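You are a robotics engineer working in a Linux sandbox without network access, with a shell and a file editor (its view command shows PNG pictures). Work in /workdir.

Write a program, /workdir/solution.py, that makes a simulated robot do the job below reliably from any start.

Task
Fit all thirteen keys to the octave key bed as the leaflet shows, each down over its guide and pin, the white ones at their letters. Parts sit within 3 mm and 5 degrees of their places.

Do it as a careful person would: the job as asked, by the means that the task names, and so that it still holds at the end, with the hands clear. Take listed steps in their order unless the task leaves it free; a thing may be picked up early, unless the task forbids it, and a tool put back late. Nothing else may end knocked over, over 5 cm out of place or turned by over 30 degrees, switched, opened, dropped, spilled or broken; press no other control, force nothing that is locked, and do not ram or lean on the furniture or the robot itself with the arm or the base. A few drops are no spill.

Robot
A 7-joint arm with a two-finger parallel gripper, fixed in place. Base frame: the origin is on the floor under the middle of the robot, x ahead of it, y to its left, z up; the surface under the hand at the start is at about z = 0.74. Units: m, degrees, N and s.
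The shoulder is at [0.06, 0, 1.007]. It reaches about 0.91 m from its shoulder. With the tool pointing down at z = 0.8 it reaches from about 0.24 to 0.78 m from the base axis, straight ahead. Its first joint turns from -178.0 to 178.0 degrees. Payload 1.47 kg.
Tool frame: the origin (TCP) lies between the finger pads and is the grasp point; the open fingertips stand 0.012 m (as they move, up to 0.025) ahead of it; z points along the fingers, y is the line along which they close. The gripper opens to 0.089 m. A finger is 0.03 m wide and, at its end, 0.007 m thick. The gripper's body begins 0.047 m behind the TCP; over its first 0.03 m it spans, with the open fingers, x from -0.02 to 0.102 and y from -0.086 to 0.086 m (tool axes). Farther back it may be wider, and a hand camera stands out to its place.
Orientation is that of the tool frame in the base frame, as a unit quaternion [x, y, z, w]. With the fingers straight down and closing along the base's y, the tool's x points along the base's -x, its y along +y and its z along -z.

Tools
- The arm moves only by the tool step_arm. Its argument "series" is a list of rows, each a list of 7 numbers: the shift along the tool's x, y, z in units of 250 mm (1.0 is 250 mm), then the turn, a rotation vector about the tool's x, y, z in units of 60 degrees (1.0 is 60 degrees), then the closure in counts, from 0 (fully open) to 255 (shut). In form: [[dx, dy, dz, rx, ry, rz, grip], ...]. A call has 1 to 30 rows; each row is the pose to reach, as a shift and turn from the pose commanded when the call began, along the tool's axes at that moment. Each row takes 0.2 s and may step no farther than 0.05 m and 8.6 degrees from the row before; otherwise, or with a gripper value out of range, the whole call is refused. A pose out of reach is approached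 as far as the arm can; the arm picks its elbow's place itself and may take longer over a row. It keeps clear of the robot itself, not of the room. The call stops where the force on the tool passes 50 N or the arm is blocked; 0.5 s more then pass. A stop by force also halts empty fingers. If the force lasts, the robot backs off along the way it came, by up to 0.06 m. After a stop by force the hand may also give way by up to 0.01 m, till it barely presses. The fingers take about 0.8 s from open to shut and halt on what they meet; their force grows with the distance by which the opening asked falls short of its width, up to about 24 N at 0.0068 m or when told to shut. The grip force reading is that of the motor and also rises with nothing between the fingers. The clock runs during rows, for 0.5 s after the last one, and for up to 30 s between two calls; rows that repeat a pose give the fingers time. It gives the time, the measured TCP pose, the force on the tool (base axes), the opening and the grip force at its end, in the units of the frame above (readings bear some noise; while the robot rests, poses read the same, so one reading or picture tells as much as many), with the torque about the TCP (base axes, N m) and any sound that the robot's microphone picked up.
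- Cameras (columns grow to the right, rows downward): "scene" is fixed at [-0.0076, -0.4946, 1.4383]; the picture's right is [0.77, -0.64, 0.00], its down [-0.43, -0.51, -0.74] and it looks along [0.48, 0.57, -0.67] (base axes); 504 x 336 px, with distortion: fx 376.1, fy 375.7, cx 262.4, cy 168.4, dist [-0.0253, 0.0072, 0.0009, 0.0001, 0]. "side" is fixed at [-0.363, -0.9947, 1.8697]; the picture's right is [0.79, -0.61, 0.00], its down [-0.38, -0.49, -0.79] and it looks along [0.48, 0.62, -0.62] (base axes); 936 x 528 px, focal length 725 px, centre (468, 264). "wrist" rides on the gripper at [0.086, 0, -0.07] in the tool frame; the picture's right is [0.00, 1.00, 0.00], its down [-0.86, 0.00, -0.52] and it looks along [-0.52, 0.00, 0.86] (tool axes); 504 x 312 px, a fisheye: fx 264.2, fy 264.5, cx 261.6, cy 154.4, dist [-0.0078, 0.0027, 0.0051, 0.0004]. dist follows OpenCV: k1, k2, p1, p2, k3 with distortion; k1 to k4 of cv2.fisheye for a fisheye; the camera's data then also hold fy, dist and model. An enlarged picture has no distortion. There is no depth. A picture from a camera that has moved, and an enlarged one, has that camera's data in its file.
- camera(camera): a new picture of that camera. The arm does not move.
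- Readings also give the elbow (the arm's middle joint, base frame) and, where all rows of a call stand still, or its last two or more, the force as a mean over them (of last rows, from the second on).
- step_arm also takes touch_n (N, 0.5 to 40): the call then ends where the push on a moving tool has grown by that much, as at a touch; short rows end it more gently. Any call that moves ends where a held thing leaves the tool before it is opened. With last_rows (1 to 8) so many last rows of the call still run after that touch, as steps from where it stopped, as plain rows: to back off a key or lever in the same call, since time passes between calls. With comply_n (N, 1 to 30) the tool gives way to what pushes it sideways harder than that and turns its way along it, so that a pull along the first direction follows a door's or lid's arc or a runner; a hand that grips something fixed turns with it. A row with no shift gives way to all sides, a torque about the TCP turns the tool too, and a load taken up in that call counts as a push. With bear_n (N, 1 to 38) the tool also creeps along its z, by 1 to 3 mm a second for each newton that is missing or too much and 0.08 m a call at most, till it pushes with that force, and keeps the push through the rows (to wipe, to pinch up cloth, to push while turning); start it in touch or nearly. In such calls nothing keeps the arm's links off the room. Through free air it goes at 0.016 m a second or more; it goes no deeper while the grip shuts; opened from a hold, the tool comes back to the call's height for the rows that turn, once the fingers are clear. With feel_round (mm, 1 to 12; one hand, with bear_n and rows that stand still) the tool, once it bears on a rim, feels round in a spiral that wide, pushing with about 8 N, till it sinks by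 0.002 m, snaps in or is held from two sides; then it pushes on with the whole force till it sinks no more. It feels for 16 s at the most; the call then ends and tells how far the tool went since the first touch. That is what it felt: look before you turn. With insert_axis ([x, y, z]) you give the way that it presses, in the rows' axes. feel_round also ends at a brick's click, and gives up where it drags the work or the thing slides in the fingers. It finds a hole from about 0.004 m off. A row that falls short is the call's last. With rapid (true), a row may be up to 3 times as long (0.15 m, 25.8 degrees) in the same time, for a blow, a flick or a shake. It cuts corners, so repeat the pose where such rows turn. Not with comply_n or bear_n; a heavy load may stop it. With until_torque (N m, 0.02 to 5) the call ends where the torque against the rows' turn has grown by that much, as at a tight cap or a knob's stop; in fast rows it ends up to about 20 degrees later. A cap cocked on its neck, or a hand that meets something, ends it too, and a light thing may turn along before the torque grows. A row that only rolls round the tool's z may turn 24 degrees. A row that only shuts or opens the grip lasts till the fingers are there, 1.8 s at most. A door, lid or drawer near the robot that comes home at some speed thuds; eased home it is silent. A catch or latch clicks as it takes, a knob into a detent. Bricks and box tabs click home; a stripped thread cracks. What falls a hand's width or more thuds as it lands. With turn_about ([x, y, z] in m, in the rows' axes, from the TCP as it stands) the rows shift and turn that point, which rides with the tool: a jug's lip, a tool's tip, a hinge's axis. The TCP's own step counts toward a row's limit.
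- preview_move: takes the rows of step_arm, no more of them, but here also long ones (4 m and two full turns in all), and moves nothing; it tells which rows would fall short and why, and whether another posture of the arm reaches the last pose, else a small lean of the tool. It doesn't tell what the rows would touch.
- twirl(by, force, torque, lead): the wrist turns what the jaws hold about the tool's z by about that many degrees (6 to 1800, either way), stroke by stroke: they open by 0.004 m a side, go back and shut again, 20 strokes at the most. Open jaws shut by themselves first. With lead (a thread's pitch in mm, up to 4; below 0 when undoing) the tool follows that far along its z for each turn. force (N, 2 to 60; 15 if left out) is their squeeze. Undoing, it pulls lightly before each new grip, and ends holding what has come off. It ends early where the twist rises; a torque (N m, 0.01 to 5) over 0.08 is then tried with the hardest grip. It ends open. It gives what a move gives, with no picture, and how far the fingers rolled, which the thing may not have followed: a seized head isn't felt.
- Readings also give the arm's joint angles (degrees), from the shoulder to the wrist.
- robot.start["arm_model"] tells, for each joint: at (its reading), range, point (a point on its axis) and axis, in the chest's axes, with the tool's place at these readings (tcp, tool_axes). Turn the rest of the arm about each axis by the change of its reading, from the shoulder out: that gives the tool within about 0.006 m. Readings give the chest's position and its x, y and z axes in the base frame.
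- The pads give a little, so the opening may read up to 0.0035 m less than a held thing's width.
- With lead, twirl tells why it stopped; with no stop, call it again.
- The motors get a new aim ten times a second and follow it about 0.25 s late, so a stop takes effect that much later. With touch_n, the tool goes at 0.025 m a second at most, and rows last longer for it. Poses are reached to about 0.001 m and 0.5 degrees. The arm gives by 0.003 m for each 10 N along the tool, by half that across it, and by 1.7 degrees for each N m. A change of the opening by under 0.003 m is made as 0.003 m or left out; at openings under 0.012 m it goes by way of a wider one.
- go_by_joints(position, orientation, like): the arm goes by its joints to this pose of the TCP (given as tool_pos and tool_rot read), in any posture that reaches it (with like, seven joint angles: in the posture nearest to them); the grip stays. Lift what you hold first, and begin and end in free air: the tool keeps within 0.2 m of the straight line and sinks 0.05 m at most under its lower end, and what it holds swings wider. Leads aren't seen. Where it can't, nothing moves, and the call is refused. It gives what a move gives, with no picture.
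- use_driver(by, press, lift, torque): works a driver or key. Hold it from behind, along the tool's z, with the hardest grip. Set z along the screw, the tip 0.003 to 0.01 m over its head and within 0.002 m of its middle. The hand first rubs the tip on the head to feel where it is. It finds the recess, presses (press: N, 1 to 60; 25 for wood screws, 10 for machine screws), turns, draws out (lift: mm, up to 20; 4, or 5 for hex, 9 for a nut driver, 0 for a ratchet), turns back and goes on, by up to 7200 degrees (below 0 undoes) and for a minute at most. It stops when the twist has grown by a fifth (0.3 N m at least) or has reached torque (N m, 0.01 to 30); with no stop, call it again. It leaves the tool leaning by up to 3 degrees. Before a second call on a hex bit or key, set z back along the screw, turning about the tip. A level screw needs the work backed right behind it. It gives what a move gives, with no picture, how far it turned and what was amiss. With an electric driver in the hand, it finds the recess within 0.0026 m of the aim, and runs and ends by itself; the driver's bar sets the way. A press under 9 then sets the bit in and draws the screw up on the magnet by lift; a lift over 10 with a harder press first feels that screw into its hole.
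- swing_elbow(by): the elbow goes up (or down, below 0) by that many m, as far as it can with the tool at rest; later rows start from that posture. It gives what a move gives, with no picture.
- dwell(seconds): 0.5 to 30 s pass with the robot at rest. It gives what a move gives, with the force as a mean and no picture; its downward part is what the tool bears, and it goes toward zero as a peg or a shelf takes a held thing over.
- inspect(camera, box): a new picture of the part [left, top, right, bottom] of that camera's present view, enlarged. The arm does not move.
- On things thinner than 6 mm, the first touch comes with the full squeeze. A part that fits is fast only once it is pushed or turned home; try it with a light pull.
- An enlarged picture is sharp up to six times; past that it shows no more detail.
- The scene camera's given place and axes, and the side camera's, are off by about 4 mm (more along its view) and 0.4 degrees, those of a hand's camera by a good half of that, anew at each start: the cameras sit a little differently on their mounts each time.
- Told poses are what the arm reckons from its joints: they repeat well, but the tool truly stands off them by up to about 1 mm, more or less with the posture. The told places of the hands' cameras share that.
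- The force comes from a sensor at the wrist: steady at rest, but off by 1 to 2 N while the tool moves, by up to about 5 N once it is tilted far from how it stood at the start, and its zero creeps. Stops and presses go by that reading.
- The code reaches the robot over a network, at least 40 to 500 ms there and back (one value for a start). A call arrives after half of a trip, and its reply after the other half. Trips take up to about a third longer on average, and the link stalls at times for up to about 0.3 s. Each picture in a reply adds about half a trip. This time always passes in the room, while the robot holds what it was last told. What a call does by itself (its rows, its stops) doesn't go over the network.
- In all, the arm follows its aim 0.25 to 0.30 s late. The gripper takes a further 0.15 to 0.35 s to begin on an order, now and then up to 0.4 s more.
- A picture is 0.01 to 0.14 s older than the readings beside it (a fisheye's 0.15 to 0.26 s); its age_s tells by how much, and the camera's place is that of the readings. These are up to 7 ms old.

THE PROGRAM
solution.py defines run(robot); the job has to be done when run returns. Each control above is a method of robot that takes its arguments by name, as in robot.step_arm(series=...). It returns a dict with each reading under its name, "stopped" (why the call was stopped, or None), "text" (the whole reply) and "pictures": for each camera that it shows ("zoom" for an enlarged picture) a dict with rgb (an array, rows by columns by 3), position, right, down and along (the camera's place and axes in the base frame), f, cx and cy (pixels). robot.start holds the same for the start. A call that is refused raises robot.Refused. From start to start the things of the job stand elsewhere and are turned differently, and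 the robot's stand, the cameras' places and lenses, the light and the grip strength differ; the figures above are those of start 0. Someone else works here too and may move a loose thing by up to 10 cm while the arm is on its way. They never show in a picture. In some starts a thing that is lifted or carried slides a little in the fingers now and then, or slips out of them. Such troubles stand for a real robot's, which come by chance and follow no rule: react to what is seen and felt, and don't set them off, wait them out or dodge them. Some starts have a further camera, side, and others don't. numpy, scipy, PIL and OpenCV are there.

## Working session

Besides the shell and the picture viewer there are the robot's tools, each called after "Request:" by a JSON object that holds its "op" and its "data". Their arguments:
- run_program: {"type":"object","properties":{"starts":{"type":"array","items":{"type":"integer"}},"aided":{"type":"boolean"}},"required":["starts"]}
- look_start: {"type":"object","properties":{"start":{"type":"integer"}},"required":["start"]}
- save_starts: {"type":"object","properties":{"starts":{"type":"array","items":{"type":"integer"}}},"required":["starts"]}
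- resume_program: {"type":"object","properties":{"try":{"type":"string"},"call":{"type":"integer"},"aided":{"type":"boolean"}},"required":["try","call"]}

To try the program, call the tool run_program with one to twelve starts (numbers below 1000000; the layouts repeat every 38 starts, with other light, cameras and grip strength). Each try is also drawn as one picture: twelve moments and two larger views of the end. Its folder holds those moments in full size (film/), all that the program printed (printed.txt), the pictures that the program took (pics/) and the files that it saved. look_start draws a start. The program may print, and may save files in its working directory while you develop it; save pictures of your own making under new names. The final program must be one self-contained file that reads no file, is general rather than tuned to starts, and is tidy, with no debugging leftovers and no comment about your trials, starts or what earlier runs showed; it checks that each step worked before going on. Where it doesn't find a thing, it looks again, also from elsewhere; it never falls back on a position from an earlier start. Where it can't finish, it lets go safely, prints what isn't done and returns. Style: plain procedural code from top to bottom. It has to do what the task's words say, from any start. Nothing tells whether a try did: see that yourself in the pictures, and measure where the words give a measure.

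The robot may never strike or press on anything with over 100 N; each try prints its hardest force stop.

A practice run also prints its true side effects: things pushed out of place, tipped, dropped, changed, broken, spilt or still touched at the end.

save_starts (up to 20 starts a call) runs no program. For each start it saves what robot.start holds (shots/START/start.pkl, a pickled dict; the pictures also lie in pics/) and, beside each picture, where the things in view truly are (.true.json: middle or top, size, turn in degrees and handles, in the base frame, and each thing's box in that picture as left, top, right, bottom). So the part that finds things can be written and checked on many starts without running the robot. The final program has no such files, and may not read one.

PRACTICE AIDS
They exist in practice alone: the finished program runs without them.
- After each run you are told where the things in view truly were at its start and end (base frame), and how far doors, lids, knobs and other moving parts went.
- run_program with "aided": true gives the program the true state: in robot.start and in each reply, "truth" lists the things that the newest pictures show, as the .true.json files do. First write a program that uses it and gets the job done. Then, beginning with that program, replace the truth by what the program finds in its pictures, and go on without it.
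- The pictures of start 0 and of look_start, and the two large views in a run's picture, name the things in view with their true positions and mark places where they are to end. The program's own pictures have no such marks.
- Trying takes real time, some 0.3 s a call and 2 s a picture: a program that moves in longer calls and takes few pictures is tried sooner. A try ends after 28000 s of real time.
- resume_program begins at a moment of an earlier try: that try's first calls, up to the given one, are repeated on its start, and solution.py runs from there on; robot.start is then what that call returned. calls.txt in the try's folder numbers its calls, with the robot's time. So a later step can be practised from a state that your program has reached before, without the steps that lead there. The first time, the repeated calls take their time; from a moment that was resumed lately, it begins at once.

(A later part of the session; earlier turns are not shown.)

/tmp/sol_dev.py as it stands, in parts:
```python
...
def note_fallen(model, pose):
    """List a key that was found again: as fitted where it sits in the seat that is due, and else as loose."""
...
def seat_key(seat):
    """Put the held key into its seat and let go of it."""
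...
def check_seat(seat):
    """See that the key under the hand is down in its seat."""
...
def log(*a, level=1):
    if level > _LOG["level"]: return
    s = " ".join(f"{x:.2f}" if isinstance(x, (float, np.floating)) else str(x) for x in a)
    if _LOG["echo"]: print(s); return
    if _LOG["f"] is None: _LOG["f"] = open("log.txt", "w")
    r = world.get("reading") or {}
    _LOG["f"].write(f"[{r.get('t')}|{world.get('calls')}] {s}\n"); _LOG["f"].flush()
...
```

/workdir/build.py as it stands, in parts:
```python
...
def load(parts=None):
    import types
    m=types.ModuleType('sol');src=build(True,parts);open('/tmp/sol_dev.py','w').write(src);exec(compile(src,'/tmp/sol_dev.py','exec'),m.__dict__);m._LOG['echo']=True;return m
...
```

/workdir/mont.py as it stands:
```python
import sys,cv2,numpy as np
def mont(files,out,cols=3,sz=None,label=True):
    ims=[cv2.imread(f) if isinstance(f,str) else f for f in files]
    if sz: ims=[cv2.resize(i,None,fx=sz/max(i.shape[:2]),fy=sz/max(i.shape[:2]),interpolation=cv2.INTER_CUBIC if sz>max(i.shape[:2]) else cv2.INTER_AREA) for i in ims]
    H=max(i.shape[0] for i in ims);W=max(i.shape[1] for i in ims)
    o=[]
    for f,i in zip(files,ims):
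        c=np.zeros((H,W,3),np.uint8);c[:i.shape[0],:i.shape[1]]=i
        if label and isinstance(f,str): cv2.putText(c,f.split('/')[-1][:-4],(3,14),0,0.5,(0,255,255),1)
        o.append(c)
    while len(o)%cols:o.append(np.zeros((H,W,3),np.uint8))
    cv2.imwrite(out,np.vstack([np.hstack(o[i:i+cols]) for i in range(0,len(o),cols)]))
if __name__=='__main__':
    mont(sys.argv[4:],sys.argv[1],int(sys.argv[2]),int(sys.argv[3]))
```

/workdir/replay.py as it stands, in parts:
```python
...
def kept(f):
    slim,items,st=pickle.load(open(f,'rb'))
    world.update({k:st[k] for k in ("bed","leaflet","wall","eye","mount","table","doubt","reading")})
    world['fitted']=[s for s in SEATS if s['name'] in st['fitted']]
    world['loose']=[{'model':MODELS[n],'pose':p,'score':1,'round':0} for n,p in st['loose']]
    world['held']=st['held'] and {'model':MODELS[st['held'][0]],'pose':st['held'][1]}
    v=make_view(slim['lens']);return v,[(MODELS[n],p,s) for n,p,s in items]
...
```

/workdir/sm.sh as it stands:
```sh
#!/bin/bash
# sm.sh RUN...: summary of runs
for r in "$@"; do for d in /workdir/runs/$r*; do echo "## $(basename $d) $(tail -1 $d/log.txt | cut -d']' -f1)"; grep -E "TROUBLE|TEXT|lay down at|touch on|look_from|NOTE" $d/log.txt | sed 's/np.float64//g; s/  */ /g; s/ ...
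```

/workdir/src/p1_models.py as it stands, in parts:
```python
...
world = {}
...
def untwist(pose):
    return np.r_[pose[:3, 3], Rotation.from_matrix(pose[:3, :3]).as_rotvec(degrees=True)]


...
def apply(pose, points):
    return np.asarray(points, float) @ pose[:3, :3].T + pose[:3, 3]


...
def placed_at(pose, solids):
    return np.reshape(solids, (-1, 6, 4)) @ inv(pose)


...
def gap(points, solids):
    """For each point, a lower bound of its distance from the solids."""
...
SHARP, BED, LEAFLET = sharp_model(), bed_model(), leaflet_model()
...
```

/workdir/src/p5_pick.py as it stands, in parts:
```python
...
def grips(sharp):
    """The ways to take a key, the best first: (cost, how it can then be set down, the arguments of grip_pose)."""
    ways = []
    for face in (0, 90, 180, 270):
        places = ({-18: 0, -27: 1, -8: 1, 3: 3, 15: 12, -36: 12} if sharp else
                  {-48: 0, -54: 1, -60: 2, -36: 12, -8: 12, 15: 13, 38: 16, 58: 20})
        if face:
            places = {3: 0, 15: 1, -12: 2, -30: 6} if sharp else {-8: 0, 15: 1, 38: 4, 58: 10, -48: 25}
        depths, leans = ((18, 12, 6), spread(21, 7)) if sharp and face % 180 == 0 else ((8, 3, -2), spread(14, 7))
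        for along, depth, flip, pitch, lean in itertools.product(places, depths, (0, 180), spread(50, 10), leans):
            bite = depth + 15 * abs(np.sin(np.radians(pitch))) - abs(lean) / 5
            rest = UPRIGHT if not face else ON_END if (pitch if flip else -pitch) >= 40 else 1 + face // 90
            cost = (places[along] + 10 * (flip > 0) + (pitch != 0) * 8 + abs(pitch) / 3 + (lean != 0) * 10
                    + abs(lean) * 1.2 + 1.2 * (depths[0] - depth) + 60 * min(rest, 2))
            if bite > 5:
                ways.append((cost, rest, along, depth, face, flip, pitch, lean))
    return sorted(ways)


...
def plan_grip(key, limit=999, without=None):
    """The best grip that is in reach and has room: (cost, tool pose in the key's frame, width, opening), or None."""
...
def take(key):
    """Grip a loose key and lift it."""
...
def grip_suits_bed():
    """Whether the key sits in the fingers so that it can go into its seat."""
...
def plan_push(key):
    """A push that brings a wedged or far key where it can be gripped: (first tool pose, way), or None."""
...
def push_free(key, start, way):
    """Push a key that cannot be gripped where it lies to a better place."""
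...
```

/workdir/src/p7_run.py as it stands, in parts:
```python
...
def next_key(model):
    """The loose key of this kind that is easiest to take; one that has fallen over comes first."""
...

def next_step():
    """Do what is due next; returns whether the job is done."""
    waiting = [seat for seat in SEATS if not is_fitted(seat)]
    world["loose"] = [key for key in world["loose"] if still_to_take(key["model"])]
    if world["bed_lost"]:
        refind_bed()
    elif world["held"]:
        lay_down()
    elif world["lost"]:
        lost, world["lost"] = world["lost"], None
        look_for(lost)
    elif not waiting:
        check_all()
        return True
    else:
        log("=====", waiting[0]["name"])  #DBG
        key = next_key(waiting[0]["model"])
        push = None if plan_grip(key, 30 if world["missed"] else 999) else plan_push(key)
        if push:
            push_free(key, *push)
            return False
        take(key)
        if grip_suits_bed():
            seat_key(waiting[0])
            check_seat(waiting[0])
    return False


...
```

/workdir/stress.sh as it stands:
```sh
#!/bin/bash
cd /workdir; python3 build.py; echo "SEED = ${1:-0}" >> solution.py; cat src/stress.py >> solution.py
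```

View /tmp/m.png

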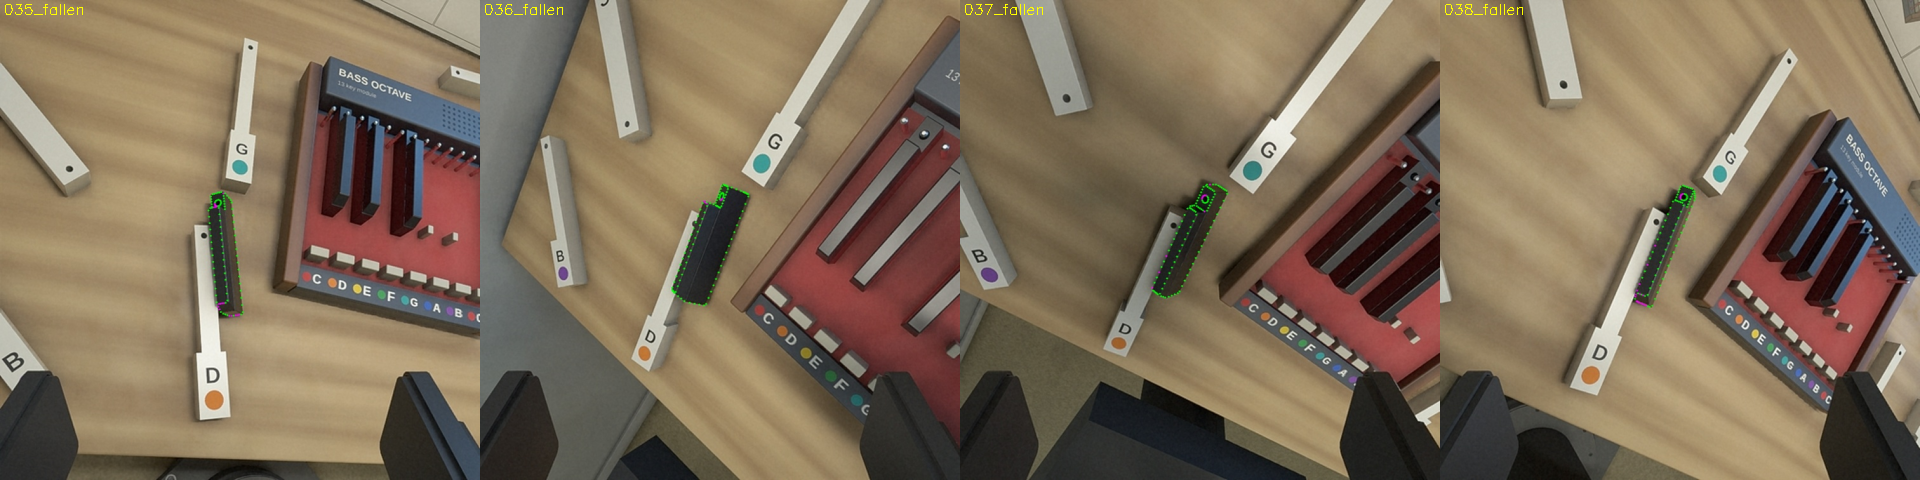

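```bash
cd /workdir && cat > /tmp/sub.py <<'E'
def sub(f,a,b):
    f='/workdir/src/'+f;s=open(f).read();assert s.count(a)==1,(f,a,s.count(a));open(f,'w').write(s.replace(a,b))
E
python3 - <<'E'
exec(open('/tmp/sub.py').read())
sub('p5_pick.py','3: 3, 15: 12, -36: 12} if','3: 3, 15: 12, -36: 12, 32: 20} if')
sub('p5_pick.py','-12: 2, -30: 6} if','-12: 2, -30: 6, 32: 10} if')
sub('p7_run.py','''def next_step():''','''def neighbour_to_move(key):
    """The nearest loose key that may be in the way of this one and can itself be gripped, or None."""
    skin = apply(key["pose"], key["model"]["skin"])
    gaps = [gap(skin, placed_at(other["pose"], other["model"]["solids"])).min() for other in world["loose"]]
    near = [world["loose"][i] for i in np.argsort(gaps) if gaps[i] < 45]
    return next((other for other in near if other is not key and plan_grip(other)), None)


def fit_next(seat):
    """Fit a key to this seat, or do what it takes to make that possible."""
    log("=====", seat["name"])  #DBG
    key = next_key(seat["model"])
    push = None if plan_grip(key, 30 if world["missed"] else 999) else plan_push(key)
    if push:
        push_free(key, *push)
    elif not plan_grip(key):
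        log("NOTE move neighbour")  #DBG
        take(neighbour_to_move(key) or key)
    else:
        take(key)
        if grip_suits_bed():
            seat_key(seat)
            check_seat(seat)


def next_step():''')
s=open('/workdir/src/p7_run.py').read()
a=s.index('''        log("=====", waiting[0]["name"])''');b=s.index('''    return False


def fit_keys''')
s=s[:a]+'        fit_next(waiting[0])\n'+s[b:]
open('/workdir/src/p7_run.py','w').write(s)
E
cat > /tmp/g.py <<'E'
from replay import *
import time
f='runs/028_start19/dbg/038_fallen.pkl'
v,items=kept(f);world['ground']=pickle.load(open(f,'rb'))[2]['ground'];world['headroom']=0;world['round']=1
note_fallen(SHARP,items[0][1]);key=world['loose'][-1]
t=time.time();p=plan_grip(key);print(p and (p[0],untwist(p[1]),p[2:]),time.time()-t)
print(neighbour_to_move(key)['model']['name'])
E
python3 - < /tmp/g.py; ./stress.sh 0
```

```text
(55.733333333333334, array([ -0.  ,  48.18,  44.28, 104.09, 104.09, -37.89]), (11.5, 21.5)) 0.6025621891021729
D
2120 lines
```

Request:
{"op": "run_program", "data": {"starts": [19,1,5,7,9,22,31,35], "aided": true}}

```text
start 19: the program ran to its end; ended at 2967 s after 1447 calls; force stops 0; side effects: none; picture: runs/029_start19/film.png
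truly, at the start (base frame, m): octave key bed middle [0.49, 0.078, 0.762], turned -95.0 degrees; low c note key middle [0.415, -0.078, 0.75], turned -99.0 degrees; d note key middle [0.354, 0.252, 0.75], turned -82.0 degrees; e note key middle [0.661, -0.07, 0.75], turned 1.0 degrees; f note key middle [0.384, -0.188, 0.75], turned 81.0 degrees; g note key middle [0.549, 0.235, 0.75], turned -91.0 degrees; a note key middle [0.604, -0.178, 0.75], turned -88.0 degrees; b note key middle [0.341, 0.41, 0.75], turned -46.0 degrees; high c note key middle [0.502, 0.415, 0.75], turned 135.0 degrees; sharp key middle [0.569, 0.279, 0.755], turned 82.0 degrees; sharp key middle [0.366, 0.304, 0.755], turned -82.0 degrees; sharp key middle [0.577, -0.118, 0.755], turned -91.0 degrees; sharp key middle [0.703, -0.258, 0.755], turned 81.0 degrees; sharp key middle [0.456, -0.139, 0.755], turned -85.0 degrees
truly, at the end (base frame, m): octave key bed middle [0.49, 0.078, 0.762], turned -95.0 degrees; low c note key middle [0.484, 0.162, 0.77], turned -95.0 degrees; d note key middle [0.481, 0.139, 0.77], turned -95.0 degrees; e note key middle [0.479, 0.115, 0.77], turned -95.0 degrees; f note key middle [0.477, 0.091, 0.77], turned -94.0 degrees; g note key middle [0.476, 0.068, 0.77], turned -95.0 degrees; a note key middle [0.474, 0.044, 0.77], turned -95.0 degrees; b note key middle [0.472, 0.021, 0.77], turned -95.0 degrees; high c note key middle [0.488, -0.083, 0.815], turned 34.0 degrees; sharp key middle [0.505, 0.123, 0.775], turned -95.0 degrees; sharp key middle [0.499, 0.054, 0.775], turned -95.0 degrees; sharp key middle [0.508, 0.151, 0.775], turned -95.0 degrees; sharp key middle [0.497, 0.027, 0.775], turned -94.0 degrees; sharp key middle [0.502, 0.081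, 0.775], turned -95.0 degrees
truly, parts that move: notebook cover turns from 0 (shut) to 178 (open) degrees: -0 at the start, -0 to -0 on the way, -0 at the end
Stopped: no way to grip the key
Not fitted: high C

start 1: the program ran to its end; ended at 1280 s after 651 calls; force stops 0; side effects: none; picture: runs/029_start1/film.png
truly, at the start (base frame, m): octave key bed middle [0.326, 0.422, 0.762], turned -52.0 degrees; low c note key middle [0.375, 0.235, 0.75], turned -49.0 degrees; d note key middle [0.121, 0.441, 0.75], turned -46.0 degrees; e note key middle [0.511, 0.384, 0.75], turned -45.0 degrees; f note key middle [0.444, 0.121, 0.75], turned 152.0 degrees; g note key middle [0.269, 0.628, 0.75], turned 135.0 degrees; a note key middle [0.558, 0.264, 0.75], turned 137.0 degrees; b note key middle [0.067, 0.638, 0.75], turned -37.0 degrees; high c note key middle [0.187, 0.764, 0.75], turned 68.0 degrees; sharp key middle [0.145, 0.644, 0.755], turned -52.0 degrees; sharp key middle [0.068, 0.517, 0.755], turned 137.0 degrees; sharp key middle [0.525, 0.33, 0.755], turned -47.0 degrees; sharp key middle [0.687, 0.337, 0.755], turned -77.0 degrees; sharp key middle [0.416, 0.206, 0.755], turned 147.0 degrees; key module leaflet middle [0.58, 0.637, 0.873], turned -46.0 degrees
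truly, at the end (base frame, m): octave key bed middle [0.326, 0.422, 0.762], turned -52.0 degrees; low c note key middle [0.264, 0.48, 0.77], turned -52.0 degrees; d note key middle [0.279, 0.46, 0.77], turned -52.0 degrees; e note key middle [0.293, 0.442, 0.77], turned -52.0 degrees; f note key middle [0.308, 0.423, 0.77], turned -52.0 degrees; g note key middle [0.322, 0.405, 0.77], turned -53.0 degrees; a note key middle [0.336, 0.386, 0.77], turned -53.0 degrees; b note key middle [0.351, 0.367, 0.77], turned -52.0 degrees; high c note key middle [0.365, 0.349, 0.77], turned -52.0 degrees; sharp key middle [0.29, 0.487, 0.775], turned -52.0 degrees; sharp key middle [0.307, 0.465, 0.775], turned -52.0 degrees; sharp key middle [0.332, 0.432, 0.775], turned -53.0 degrees; sharp key middle [0.349, 0.411, 0.775], turned -52.0 degrees; sharp key middle [0.366, 0.389, 0.775], turned -53.0 degrees; key module leaflet middle [0.58, 0.637, 0.873], turned -46.0 degrees
truly, parts that move: notebook cover turns from 0 (shut) to 178 (open) degrees: -0 at the start, -0 to -0 on the way, -0 at the end

start 5: the program ran to its end; ended at 1330 s after 687 calls; force stops 0; side effects: none; picture: runs/029_start5/film.png
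truly, at the start (base frame, m): octave key bed middle [0.498, 0.022, 0.762], turned -88.0 degrees; low c note key middle [0.308, -0.1, 0.75], turned 180.0 degrees; d note key middle [0.322, 0.071, 0.75], turned -173.0 degrees; e note key middle [0.557, -0.132, 0.75], turned -100.0 degrees; f note key middle [0.371, -0.246, 0.75], turned -95.0 degrees; g note key middle [0.491, 0.213, 0.75], turned -91.0 degrees; a note key middle [0.565, -0.236, 0.75], turned -83.0 degrees; b note key middle [0.428, 0.342, 0.75], turned -92.0 degrees; high c note key middle [0.637, 0.305, 0.75], turned -86.0 degrees; sharp key middle [0.549, 0.26, 0.755], turned -95.0 degrees; sharp key middle [0.345, 0.277, 0.755], turned 127.0 degrees; sharp key middle [0.578, -0.189, 0.755], turned -95.0 degrees; sharp key middle [0.64, -0.306, 0.755], turned -116.0 degrees; sharp key middle [0.359, -0.201, 0.755], turned -90.0 degrees; key module leaflet middle [0.812, 0.014, 0.873], turned -81.0 degrees
truly, at the end (base frame, m): octave key bed middle [0.498, 0.022, 0.762], turned -88.0 degrees; low c note key middle [0.481, 0.105, 0.77], turned -88.0 degrees; d note key middle [0.482, 0.081, 0.77], turned -88.0 degrees; e note key middle [0.483, 0.057, 0.77], turned -88.0 degrees; f note key middle [0.483, 0.033, 0.77], turned -88.0 degrees; g note key middle [0.484, 0.01, 0.77], turned -88.0 degrees; a note key middle [0.485, -0.014, 0.77], turned -88.0 degrees; b note key middle [0.486, -0.037, 0.77], turned -88.0 degrees; high c note key middle [0.487, -0.061, 0.77], turned -88.0 degrees; sharp key middle [0.507, 0.068, 0.775], turned -88.0 degrees; sharp key middle [0.508, 0.026, 0.775], turned -88.0 degrees; sharp key middle [0.509, -0.001, 0.775], turned -88.0 degrees; sharp key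 middle [0.506, 0.096, 0.775], turned -88.0 degrees; sharp key middle [0.511, -0.028, 0.775], turned -88.0 degrees; key module leaflet middle [0.812, 0.014, 0.873], turned -81.0 degrees
truly, parts that move: notebook cover turns from 0 (shut) to 178 (open) degrees: -0 at the start, -0 to -0 on the way, -0 at the end

start 7: the program ran to its end; ended at 1202 s after 587 calls; force stops 0; side effects: none; picture: runs/029_start7/film.png
truly, at the start (base frame, m): octave key bed middle [0.339, 0.405, 0.762], turned -41.0 degrees; low c note key middle [0.395, 0.21, 0.75], turned -36.0 degrees; d note key middle [0.162, 0.446, 0.75], turned -46.0 degrees; e note key middle [0.514, 0.355, 0.75], turned 135.0 degrees; f note key middle [0.551, 0.149, 0.75], turned 20.0 degrees; g note key middle [0.282, 0.579, 0.75], turned -42.0 degrees; a note key middle [0.628, 0.275, 0.75], turned -45.0 degrees; b note key middle [0.026, 0.481, 0.75], turned 55.0 degrees; high c note key middle [0.211, 0.709, 0.75], turned -28.0 degrees; sharp key middle [0.269, 0.659, 0.755], turned -57.0 degrees; sharp key middle [0.133, 0.552, 0.755], turned 103.0 degrees; sharp key middle [0.567, 0.307, 0.755], turned 175.0 degrees; sharp key middle [0.715, 0.261, 0.755], turned 157.0 degrees; sharp key middle [0.441, 0.176, 0.755], turned -44.0 degrees
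truly, at the end (base frame, m): octave key bed middle [0.339, 0.405, 0.762], turned -41.0 degrees; low c note key middle [0.267, 0.449, 0.77], turned -41.0 degrees; d note key middle [0.285, 0.433, 0.77], turned -41.0 degrees; e note key middle [0.303, 0.418, 0.77], turned -41.0 degrees; f note key middle [0.321, 0.403, 0.77], turned -41.0 degrees; g note key middle [0.339, 0.387, 0.77], turned -41.0 degrees; a note key middle [0.357, 0.371, 0.77], turned -41.0 degrees; b note key middle [0.374, 0.356, 0.77], turned -41.0 degrees; high c note key middle [0.392, 0.341, 0.77], turned -41.0 degrees; sharp key middle [0.363, 0.398, 0.775], turned -41.0 degrees; sharp key middle [0.291, 0.461, 0.775], turned -41.0 degrees; sharp key middle [0.312, 0.443, 0.775], turned -41.0 degrees; sharp key middle [0.344, 0.415, 0.775], turned -41.0 degrees; sharp key middle [0.384, 0.38, 0.775], turned -41.0 degrees; key module leaflet middle [0.547, 0.633, 0.873], turned -49.0 degrees
truly, parts that move: notebook cover turns from 0 (shut) to 178 (open) degrees: -0 at the start, -0 to -0 on the way, -0 at the end

start 9: the program ran to its end; ended at 1583 s after 802 calls; force stops 0; side effects: none; picture: runs/029_start9/film.png
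truly, at the start (base frame, m): octave key bed middle [0.377, 0.47, 0.762], turned 134.0 degrees; low c note key middle [0.38, 0.247, 0.75], turned -36.0 degrees; d note key middle [0.16, 0.519, 0.75], turned -39.0 degrees; e note key middle [0.532, 0.41, 0.75], turned -56.0 degrees; f note key middle [0.542, 0.211, 0.75], turned -43.0 degrees; g note key middle [0.295, 0.654, 0.75], turned -48.0 degrees; a note key middle [0.648, 0.374, 0.75], turned -62.0 degrees; b note key middle [0.105, 0.607, 0.75], turned 132.0 degrees; high c note key middle [0.214, 0.802, 0.75], turned -71.0 degrees; sharp key middle [0.268, 0.749, 0.755], turned -51.0 degrees; sharp key middle [0.165, 0.592, 0.755], turned -47.0 degrees; sharp key middle [0.571, 0.38, 0.755], turned -43.0 degrees; sharp key middle [0.672, 0.288, 0.755], turned 122.0 degrees; sharp key middle [0.417, 0.196, 0.755], turned -60.0 degrees
truly, at the end (base frame, m): octave key bed middle [0.377, 0.47, 0.762], turned 134.0 degrees; low c note key middle [0.444, 0.42, 0.77], turned 134.0 degrees; d note key middle [0.428, 0.437, 0.77], turned 133.0 degrees; e note key middle [0.412, 0.454, 0.77], turned 134.0 degrees; f note key middle [0.395, 0.471, 0.77], turned 133.0 degrees; g note key middle [0.379, 0.488, 0.77], turned 134.0 degrees; a note key middle [0.362, 0.505, 0.77], turned 134.0 degrees; b note key middle [0.347, 0.522, 0.77], turned 133.0 degrees; high c note key middle [0.33, 0.539, 0.77], turned 134.0 degrees; sharp key middle [0.334, 0.499, 0.775], turned 134.0 degrees; sharp key middle [0.4, 0.43, 0.775], turned 133.0 degrees; sharp key middle [0.42, 0.409, 0.775], turned 134.0 degrees; sharp key middle [0.353, 0.48, 0.775], turned 134.0 degrees; sharp key middle [0.372, 0.46, 0.775], turned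 134.0 degrees; key module leaflet middle [0.577, 0.689, 0.873], turned -45.0 degrees
truly, parts that move: notebook cover turns from 0 (shut) to 178 (open) degrees: -0 at the start, -0 to -0 on the way, -0 at the end

start 22: the program ran to its end; ended at 1736 s after 836 calls; force stops 0; side effects: none; picture: runs/029_start22/film.png
truly, at the start (base frame, m): octave key bed middle [0.449, 0.09, 0.762], turned -84.0 degrees; low c note key middle [0.335, -0.079, 0.75], turned -81.0 degrees; d note key middle [0.304, 0.262, 0.75], turned -88.0 degrees; e note key middle [0.518, -0.099, 0.75], turned -81.0 degrees; f note key middle [0.314, -0.22, 0.75], turned -98.0 degrees; g note key middle [0.526, 0.244, 0.75], turned -92.0 degrees; a note key middle [0.503, -0.194, 0.75], turned -91.0 degrees; b note key middle [0.386, 0.385, 0.75], turned 77.0 degrees; high c note key middle [0.581, 0.403, 0.75], turned -24.0 degrees; sharp key middle [0.604, 0.294, 0.755], turned -90.0 degrees; sharp key middle [0.448, 0.313, 0.755], turned -76.0 degrees; sharp key middle [0.513, -0.151, 0.755], turned -90.0 degrees; sharp key middle [0.58, -0.252, 0.755], turned -63.0 degrees; sharp key middle [0.307, -0.151, 0.755], turned -68.0 degrees
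truly, at the end (base frame, m): octave key bed middle [0.449, 0.09, 0.762], turned -84.0 degrees; low c note key middle [0.427, 0.171, 0.77], turned -84.0 degrees; d note key middle [0.429, 0.147, 0.77], turned -84.0 degrees; e note key middle [0.432, 0.124, 0.77], turned -84.0 degrees; f note key middle [0.434, 0.1, 0.77], turned -84.0 degrees; g note key middle [0.437, 0.077, 0.77], turned -84.0 degrees; a note key middle [0.44, 0.053, 0.77], turned -84.0 degrees; b note key middle [0.442, 0.03, 0.77], turned -84.0 degrees; high c note key middle [0.444, 0.007, 0.77], turned -84.0 degrees; sharp key middle [0.46, 0.095, 0.775], turned -84.0 degrees; sharp key middle [0.453, 0.164, 0.775], turned -84.0 degrees; sharp key middle [0.456, 0.136, 0.775], turned -83.0 degrees; sharp key middle [0.466, 0.041, 0.775], turned -84.0 degrees; sharp key middle [0.463, 0.068, 0.775], turned -84.0 degrees; key module leaflet middle [0.761, 0.021, 0.873], turned -81.0 degrees
truly, parts that move: notebook cover turns from 0 (shut) to 178 (open) degrees: -0 at the start, -0 to -0 on the way, -0 at the end

start 31: the program ran to its end; ended at 833 s after 400 calls; force stops 0; side effects: none; picture: runs/029_start31/film.png
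truly, at the start (base frame, m): octave key bed middle [0.388, 0.441, 0.762], turned -47.0 degrees; low c note key middle [0.435, 0.249, 0.75], turned -33.0 degrees; d note key middle [0.198, 0.479, 0.75], turned 143.0 degrees; e note key middle [0.555, 0.379, 0.75], turned -55.0 degrees; f note key middle [0.524, 0.149, 0.75], turned -72.0 degrees; g note key middle [0.325, 0.613, 0.75], turned -49.0 degrees; a note key middle [0.648, 0.317, 0.75], turned -48.0 degrees; b note key middle [0.108, 0.608, 0.75], turned -66.0 degrees; high c note key middle [0.358, 0.792, 0.75], turned 156.0 degrees; sharp key middle [0.272, 0.677, 0.755], turned -27.0 degrees; sharp key middle [0.134, 0.529, 0.755], turned -63.0 degrees; sharp key middle [0.584, 0.337, 0.755], turned -42.0 degrees; sharp key middle [0.701, 0.284, 0.755], turned -19.0 degrees; sharp key middle [0.479, 0.213, 0.755], turned -55.0 degrees
truly, at the end (base frame, m): octave key bed middle [0.388, 0.441, 0.762], turned -47.0 degrees; low c note key middle [0.435, 0.249, 0.75], turned -33.0 degrees; d note key middle [0.198, 0.479, 0.75], turned 143.0 degrees; e note key middle [0.555, 0.379, 0.75], turned -55.0 degrees; f note key middle [0.524, 0.149, 0.75], turned -72.0 degrees; g note key middle [0.325, 0.613, 0.75], turned -49.0 degrees; a note key middle [0.648, 0.317, 0.75], turned -48.0 degrees; b note key middle [0.108, 0.608, 0.75], turned -66.0 degrees; high c note key middle [0.358, 0.792, 0.75], turned 156.0 degrees; sharp key middle [0.272, 0.677, 0.755], turned -27.0 degrees; sharp key middle [0.373, 0.456, 0.766], turned 133.0 degrees; sharp key middle [0.366, 0.482, 0.775], turned -48.0 degrees; sharp key middle [0.347, 0.503, 0.775], turned -47.0 degrees; sharp key middle [0.479, 0.213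, 0.755], turned -55.0 degrees
truly, parts that move: notebook cover turns from 0 (shut) to 178 (open) degrees: -0 at the start, -0 to -0 on the way, -0 at the end
Stopped: no way to grip the key
Not fitted: F sharp, G sharp, A sharp, low C, D, E, F, G, A, B, high C

start 35: the program ran to its end; ended at 1035 s after 571 calls; force stops 0; side effects: none; picture: runs/029_start35/film.png
truly, at the start (base frame, m): octave key bed middle [0.462, 0.152, 0.762], turned -90.0 degrees; low c note key middle [0.367, -0.014, 0.75], turned -103.0 degrees; d note key middle [0.375, 0.317, 0.75], turned -91.0 degrees; e note key middle [0.598, -0.003, 0.75], turned -88.0 degrees; f note key middle [0.369, -0.196, 0.75], turned -111.0 degrees; g note key middle [0.55, 0.303, 0.75], turned -81.0 degrees; a note key middle [0.561, -0.156, 0.75], turned -88.0 degrees; b note key middle [0.49, 0.431, 0.75], turned -65.0 degrees; high c note key middle [0.789, 0.357, 0.75], turned -89.0 degrees; sharp key middle [0.514, 0.354, 0.755], turned -93.0 degrees; sharp key middle [0.343, 0.373, 0.755], turned -100.0 degrees; sharp key middle [0.571, -0.099, 0.755], turned 88.0 degrees; sharp key middle [0.74, -0.19, 0.755], turned 92.0 degrees; sharp key middle [0.444, -0.101, 0.755], turned 87.0 degrees
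truly, at the end (base frame, m): octave key bed middle [0.462, 0.152, 0.762], turned -90.0 degrees; low c note key middle [0.448, 0.234, 0.77], turned -90.0 degrees; d note key middle [0.448, 0.211, 0.77], turned -90.0 degrees; e note key middle [0.448, 0.187, 0.77], turned -89.0 degrees; f note key middle [0.448, 0.164, 0.77], turned -90.0 degrees; g note key middle [0.449, 0.14, 0.77], turned -90.0 degrees; a note key middle [0.449, 0.117, 0.77], turned -90.0 degrees; b note key middle [0.449, 0.093, 0.77], turned -90.0 degrees; high c note key middle [0.449, 0.07, 0.77], turned -90.0 degrees; sharp key middle [0.473, 0.196, 0.775], turned -90.0 degrees; sharp key middle [0.474, 0.102, 0.775], turned -90.0 degrees; sharp key middle [0.473, 0.156, 0.775], turned -89.0 degrees; sharp key middle [0.474, 0.128, 0.775], turned -90.0 degrees; sharp key middle [0.473, 0.225, 0.775], turned -90.0 degrees
truly, parts that move: notebook cover turns from 0 (shut) to 178 (open) degrees: -0 at the start, -0 to -0 on the way, -0 at the end
```

```bash
cd /workdir; N=400 W=95 ./sm.sh 029_start19 | grep -v TEXT | awk '/STRESS drop high C|STRESS drop B|STRESS drop A/{f=1} f' | head -24; N=7 W=95 ./sm.sh 029_start31; A=$(ls runs/029_start19/dbg/*fallen.jpg | tail -4 | head -2); B=$(ls runs/029_start31/dbg/*fallen.jpg | tail -4 | sed -n '1p;3p'); echo $A $B; python3 mont.py /tmp/m.png 4 480 $A $B
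```

```text
[1211.2|680] NOTE STRESS drop high C 6 8 [82.82 -61.63 124.41]
[1213.3|681] TROUBLE the key slipped out of the fingers
[1236.6|697] NOTE look round high C 4 0.92 [498.95 95.25 790.02 -46.79 -44.91 -85.74]
[1257.5|703] touch on the way down [-8.6 -8.29 -10.02 -0.03 -0.05 0.09]
[1258.9|704] TROUBLE the fingers met something on the way to the key
[1270.8|713] NOTE look round high C 4 0.97 [499.06 95.31 789.75 -45.06 -43.9 -86.4 ]
[1270.8|713] NOTE push [362.72 17.71 807.96 0. 0. -111.87] [29.92 -2.18 0. ]
[1309.0|729] NOTE look round high C 4 0.94 [522.86 92.47 790.04 -45.69 -44.28 -86.79]
[1333.1|738] TROUBLE the fingers did not close on the key
[1347.2|748] NOTE look round high C 4 0.90 [522.43 91.49 791.42 -59.1 -55.48 -81.5 ]
[1347.2|748] NOTE push [382.46 16.66 808.59 -0. 0. -21.86] [29.88 -2.72 0. ]
[1382.7|765] NOTE look round high C 4 0.91 [545.23 89.38 792.36 -61.97 -56.59 -79.7 ]
[1401.1|770] touch on the way down [-8.05 -2.69 -10.52 0.01 0.04 -0.08]
[1402.5|771] TROUBLE the fingers met something on the way to the key
[1422.7|784] NOTE look round high C 4 0.95 [544.9 92.14 791.23 -45.13 -48.42 -80.01]
[1422.7|784] NOTE push [399.49 14.16 809.18 -0. 0. -12.43] [29.99 0.91 0. ]
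[1457.4|801] NOTE look round high C 4 0.96 [568.36 93.08 794.41 -67.5 -67.87 -65.4 ]
[1479.5|808] lay down at [471.46 -82.29 814.53 87.16 26.39 26.39]
[1507.5|817] TROUBLE the key is not where it was
[1533.9|832] NOTE look round high C 4 0.59 [469.34 -13.18 772.47 -84.4 -76.79 -64.64]
[1563.4|846] NOTE look round high C 4 0.71 [475.36 -14.28 777.39 -92.03 -84.2 -58.17]
[1563.4|846] NOTE move neighbour
[1563.4|846] TROUBLE no way to grip the key
[1601.5|861] NOTE look round high C 4 0.73 [467.25 -13.45 777.16 -92.1 -84.28 -58.16]
## 029_start31 [832.8|400
[161.8|97] NOTE STRESS drop sharp 7 7 [-3.15 -6.75 127.23]
[164.3|98] TROUBLE the key slipped out of the fingers
[179.4|109] NOTE look round sharp 4 0.84 [363.27 468.01 765.06 39.96 83.4 -39.34]
[179.4|109] NOTE move neighbour
[179.4|109] TROUBLE no way to grip the key
[202.1|119] NOTE look round sharp 4 0.85 [363.15 468.06 764.42 39.41 82.19 -39.87]
[202.1|119] NOTE move neighbour
runs/029_start19/dbg/340_fallen.jpg runs/029_start19/dbg/341_fallen.jpg runs/029_start31/dbg/142_fallen.jpg runs/029_start31/dbg/144_fallen.jpg
```

View /tmp/m.png

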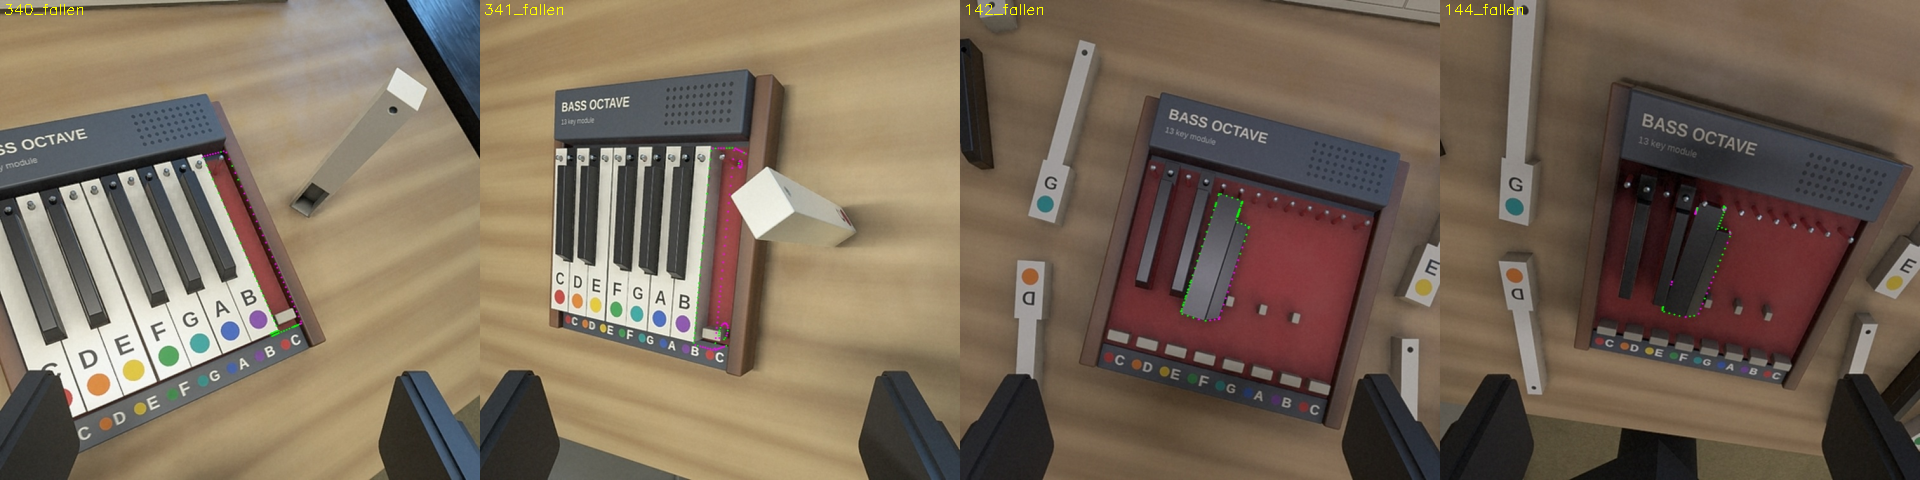

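```bash
cd /workdir && grep -E "confirm|grip |gripped|touch on|laid|kept.*(confirm|laying)" runs/029_start19/log.txt | awk -F'[][|]' '$2>1236 && $2<1510' | sed 's/  */ /g' | cut -c1-130; grep -B12 "look round high C 4 0.59" runs/029_start19/log.txt | grep -E "kept|fallen " | cut -c1-170;  python3 mont.py /tmp/m.png 4 480 $(grep -E "kept.*(confirm)" runs/029_start19/log.txt | awk -F'[][|]' '$2>1236 && $2<1510' | sed 's/.*kept /runs\/029_start19\//; s/$/.jpg/' | sed -n '1p;2p;3p;5p')
```

```text
[1236.6|697] grip high C 92.33 [ 27.66 54.24 9.8 -45.48 -97.52 97.52] 26.60
[1252.6|700] confirm fallen high C 0.86 [ 0.24 -0.83 0.21 0.01 0.19 0.2 ]
[1252.6|700] kept dbg/144_confirm
[1257.5|703] touch on the way down [ -8.6 -8.29 -10.02 -0.03 -0.05 0.09]
[1309.0|729] grip high C 52.80 [ 6.12 58. 36.14 -119.84 -119.84 14.71] 29.69
[1322.4|732] confirm fallen high C 0.99 [-1.13 -1.22 -1.88 0.23 0.17 0.07]
[1322.4|732] kept dbg/153_confirm
[1329.2|736] gripped 0.00 22.60 21.80 [ 2.16 0.86 -10.45 0.3 0.23 0.27]
[1382.7|765] grip high C 82.33 [ 22.66 8.24 9.8 -45.48 -97.52 97.52] 26.60
[1396.4|767] confirm fallen high C 0.93 [ 0.65 -0.28 0.38 0.11 0.4 -0.31]
[1396.4|767] kept dbg/162_confirm
[1401.1|770] touch on the way down [ -8.05 -2.69 -10.52 0.01 0.04 -0.08]
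[1457.4|801] grip high C 99.73 [ 22.51 8.12 6.72 -42.24 -90.59 102.39] 30.75
[1471.2|803] confirm fallen high C 0.70 [ 2.25 0.97 -0.32 0.01 -0.73 0.19]
[1471.2|803] kept dbg/171_confirm
[1477.9|807] gripped 20.00 19.60 28.40 [-0.2 -0.1 0.08 -0.01 -0.06 -0.28]
[1486.1|810] kept dbg/172_laying
[1492.0|812] laid [-0.15 0.37 0.91]
[1495.5|814] grip high C 33.33 [ -0. -31.74 40.98 104.09 104.09 -37.89] 32.60
[1507.5|817] confirm fallen high C 0.24 [ 3.65 -2.88 0.12 -0.19 0.05 0.01]
[1507.5|817] kept dbg/173_confirm
[1533.9|832] fallen 28 [0.59, 0.58, 0.57, 0.55, 0.53, 0.53, 0.51, 0.5, 0.45, 0.44, 0.44, 0.32] turned [0.57, 0.53, 0.53, 0.59, 0.0, 0.0, 0.0, 0.0]
[1533.9|832] kept dbg/174_fallen
[1533.9|832] kept dbg/175_fallen
[1533.9|832] kept dbg/176_fallen
[1533.9|832] kept dbg/177_fallen
[2512.8|1268] fallen 30 [0.59, 0.59, 0.58, 0.58, 0.57, 0.55, 0.54, 0.53, 0.53, 0.52, 0.52, 0.52] turned [0.59, 0.58, 0.52, 0.48, 0.5, 0.0, 0.54, 0.52]
[2512.8|1268] kept dbg/292_fallen
[2512.8|1268] kept dbg/293_fallen
[2512.8|1268] kept dbg/294_fallen
[2512.8|1268] kept dbg/295_fallen
```

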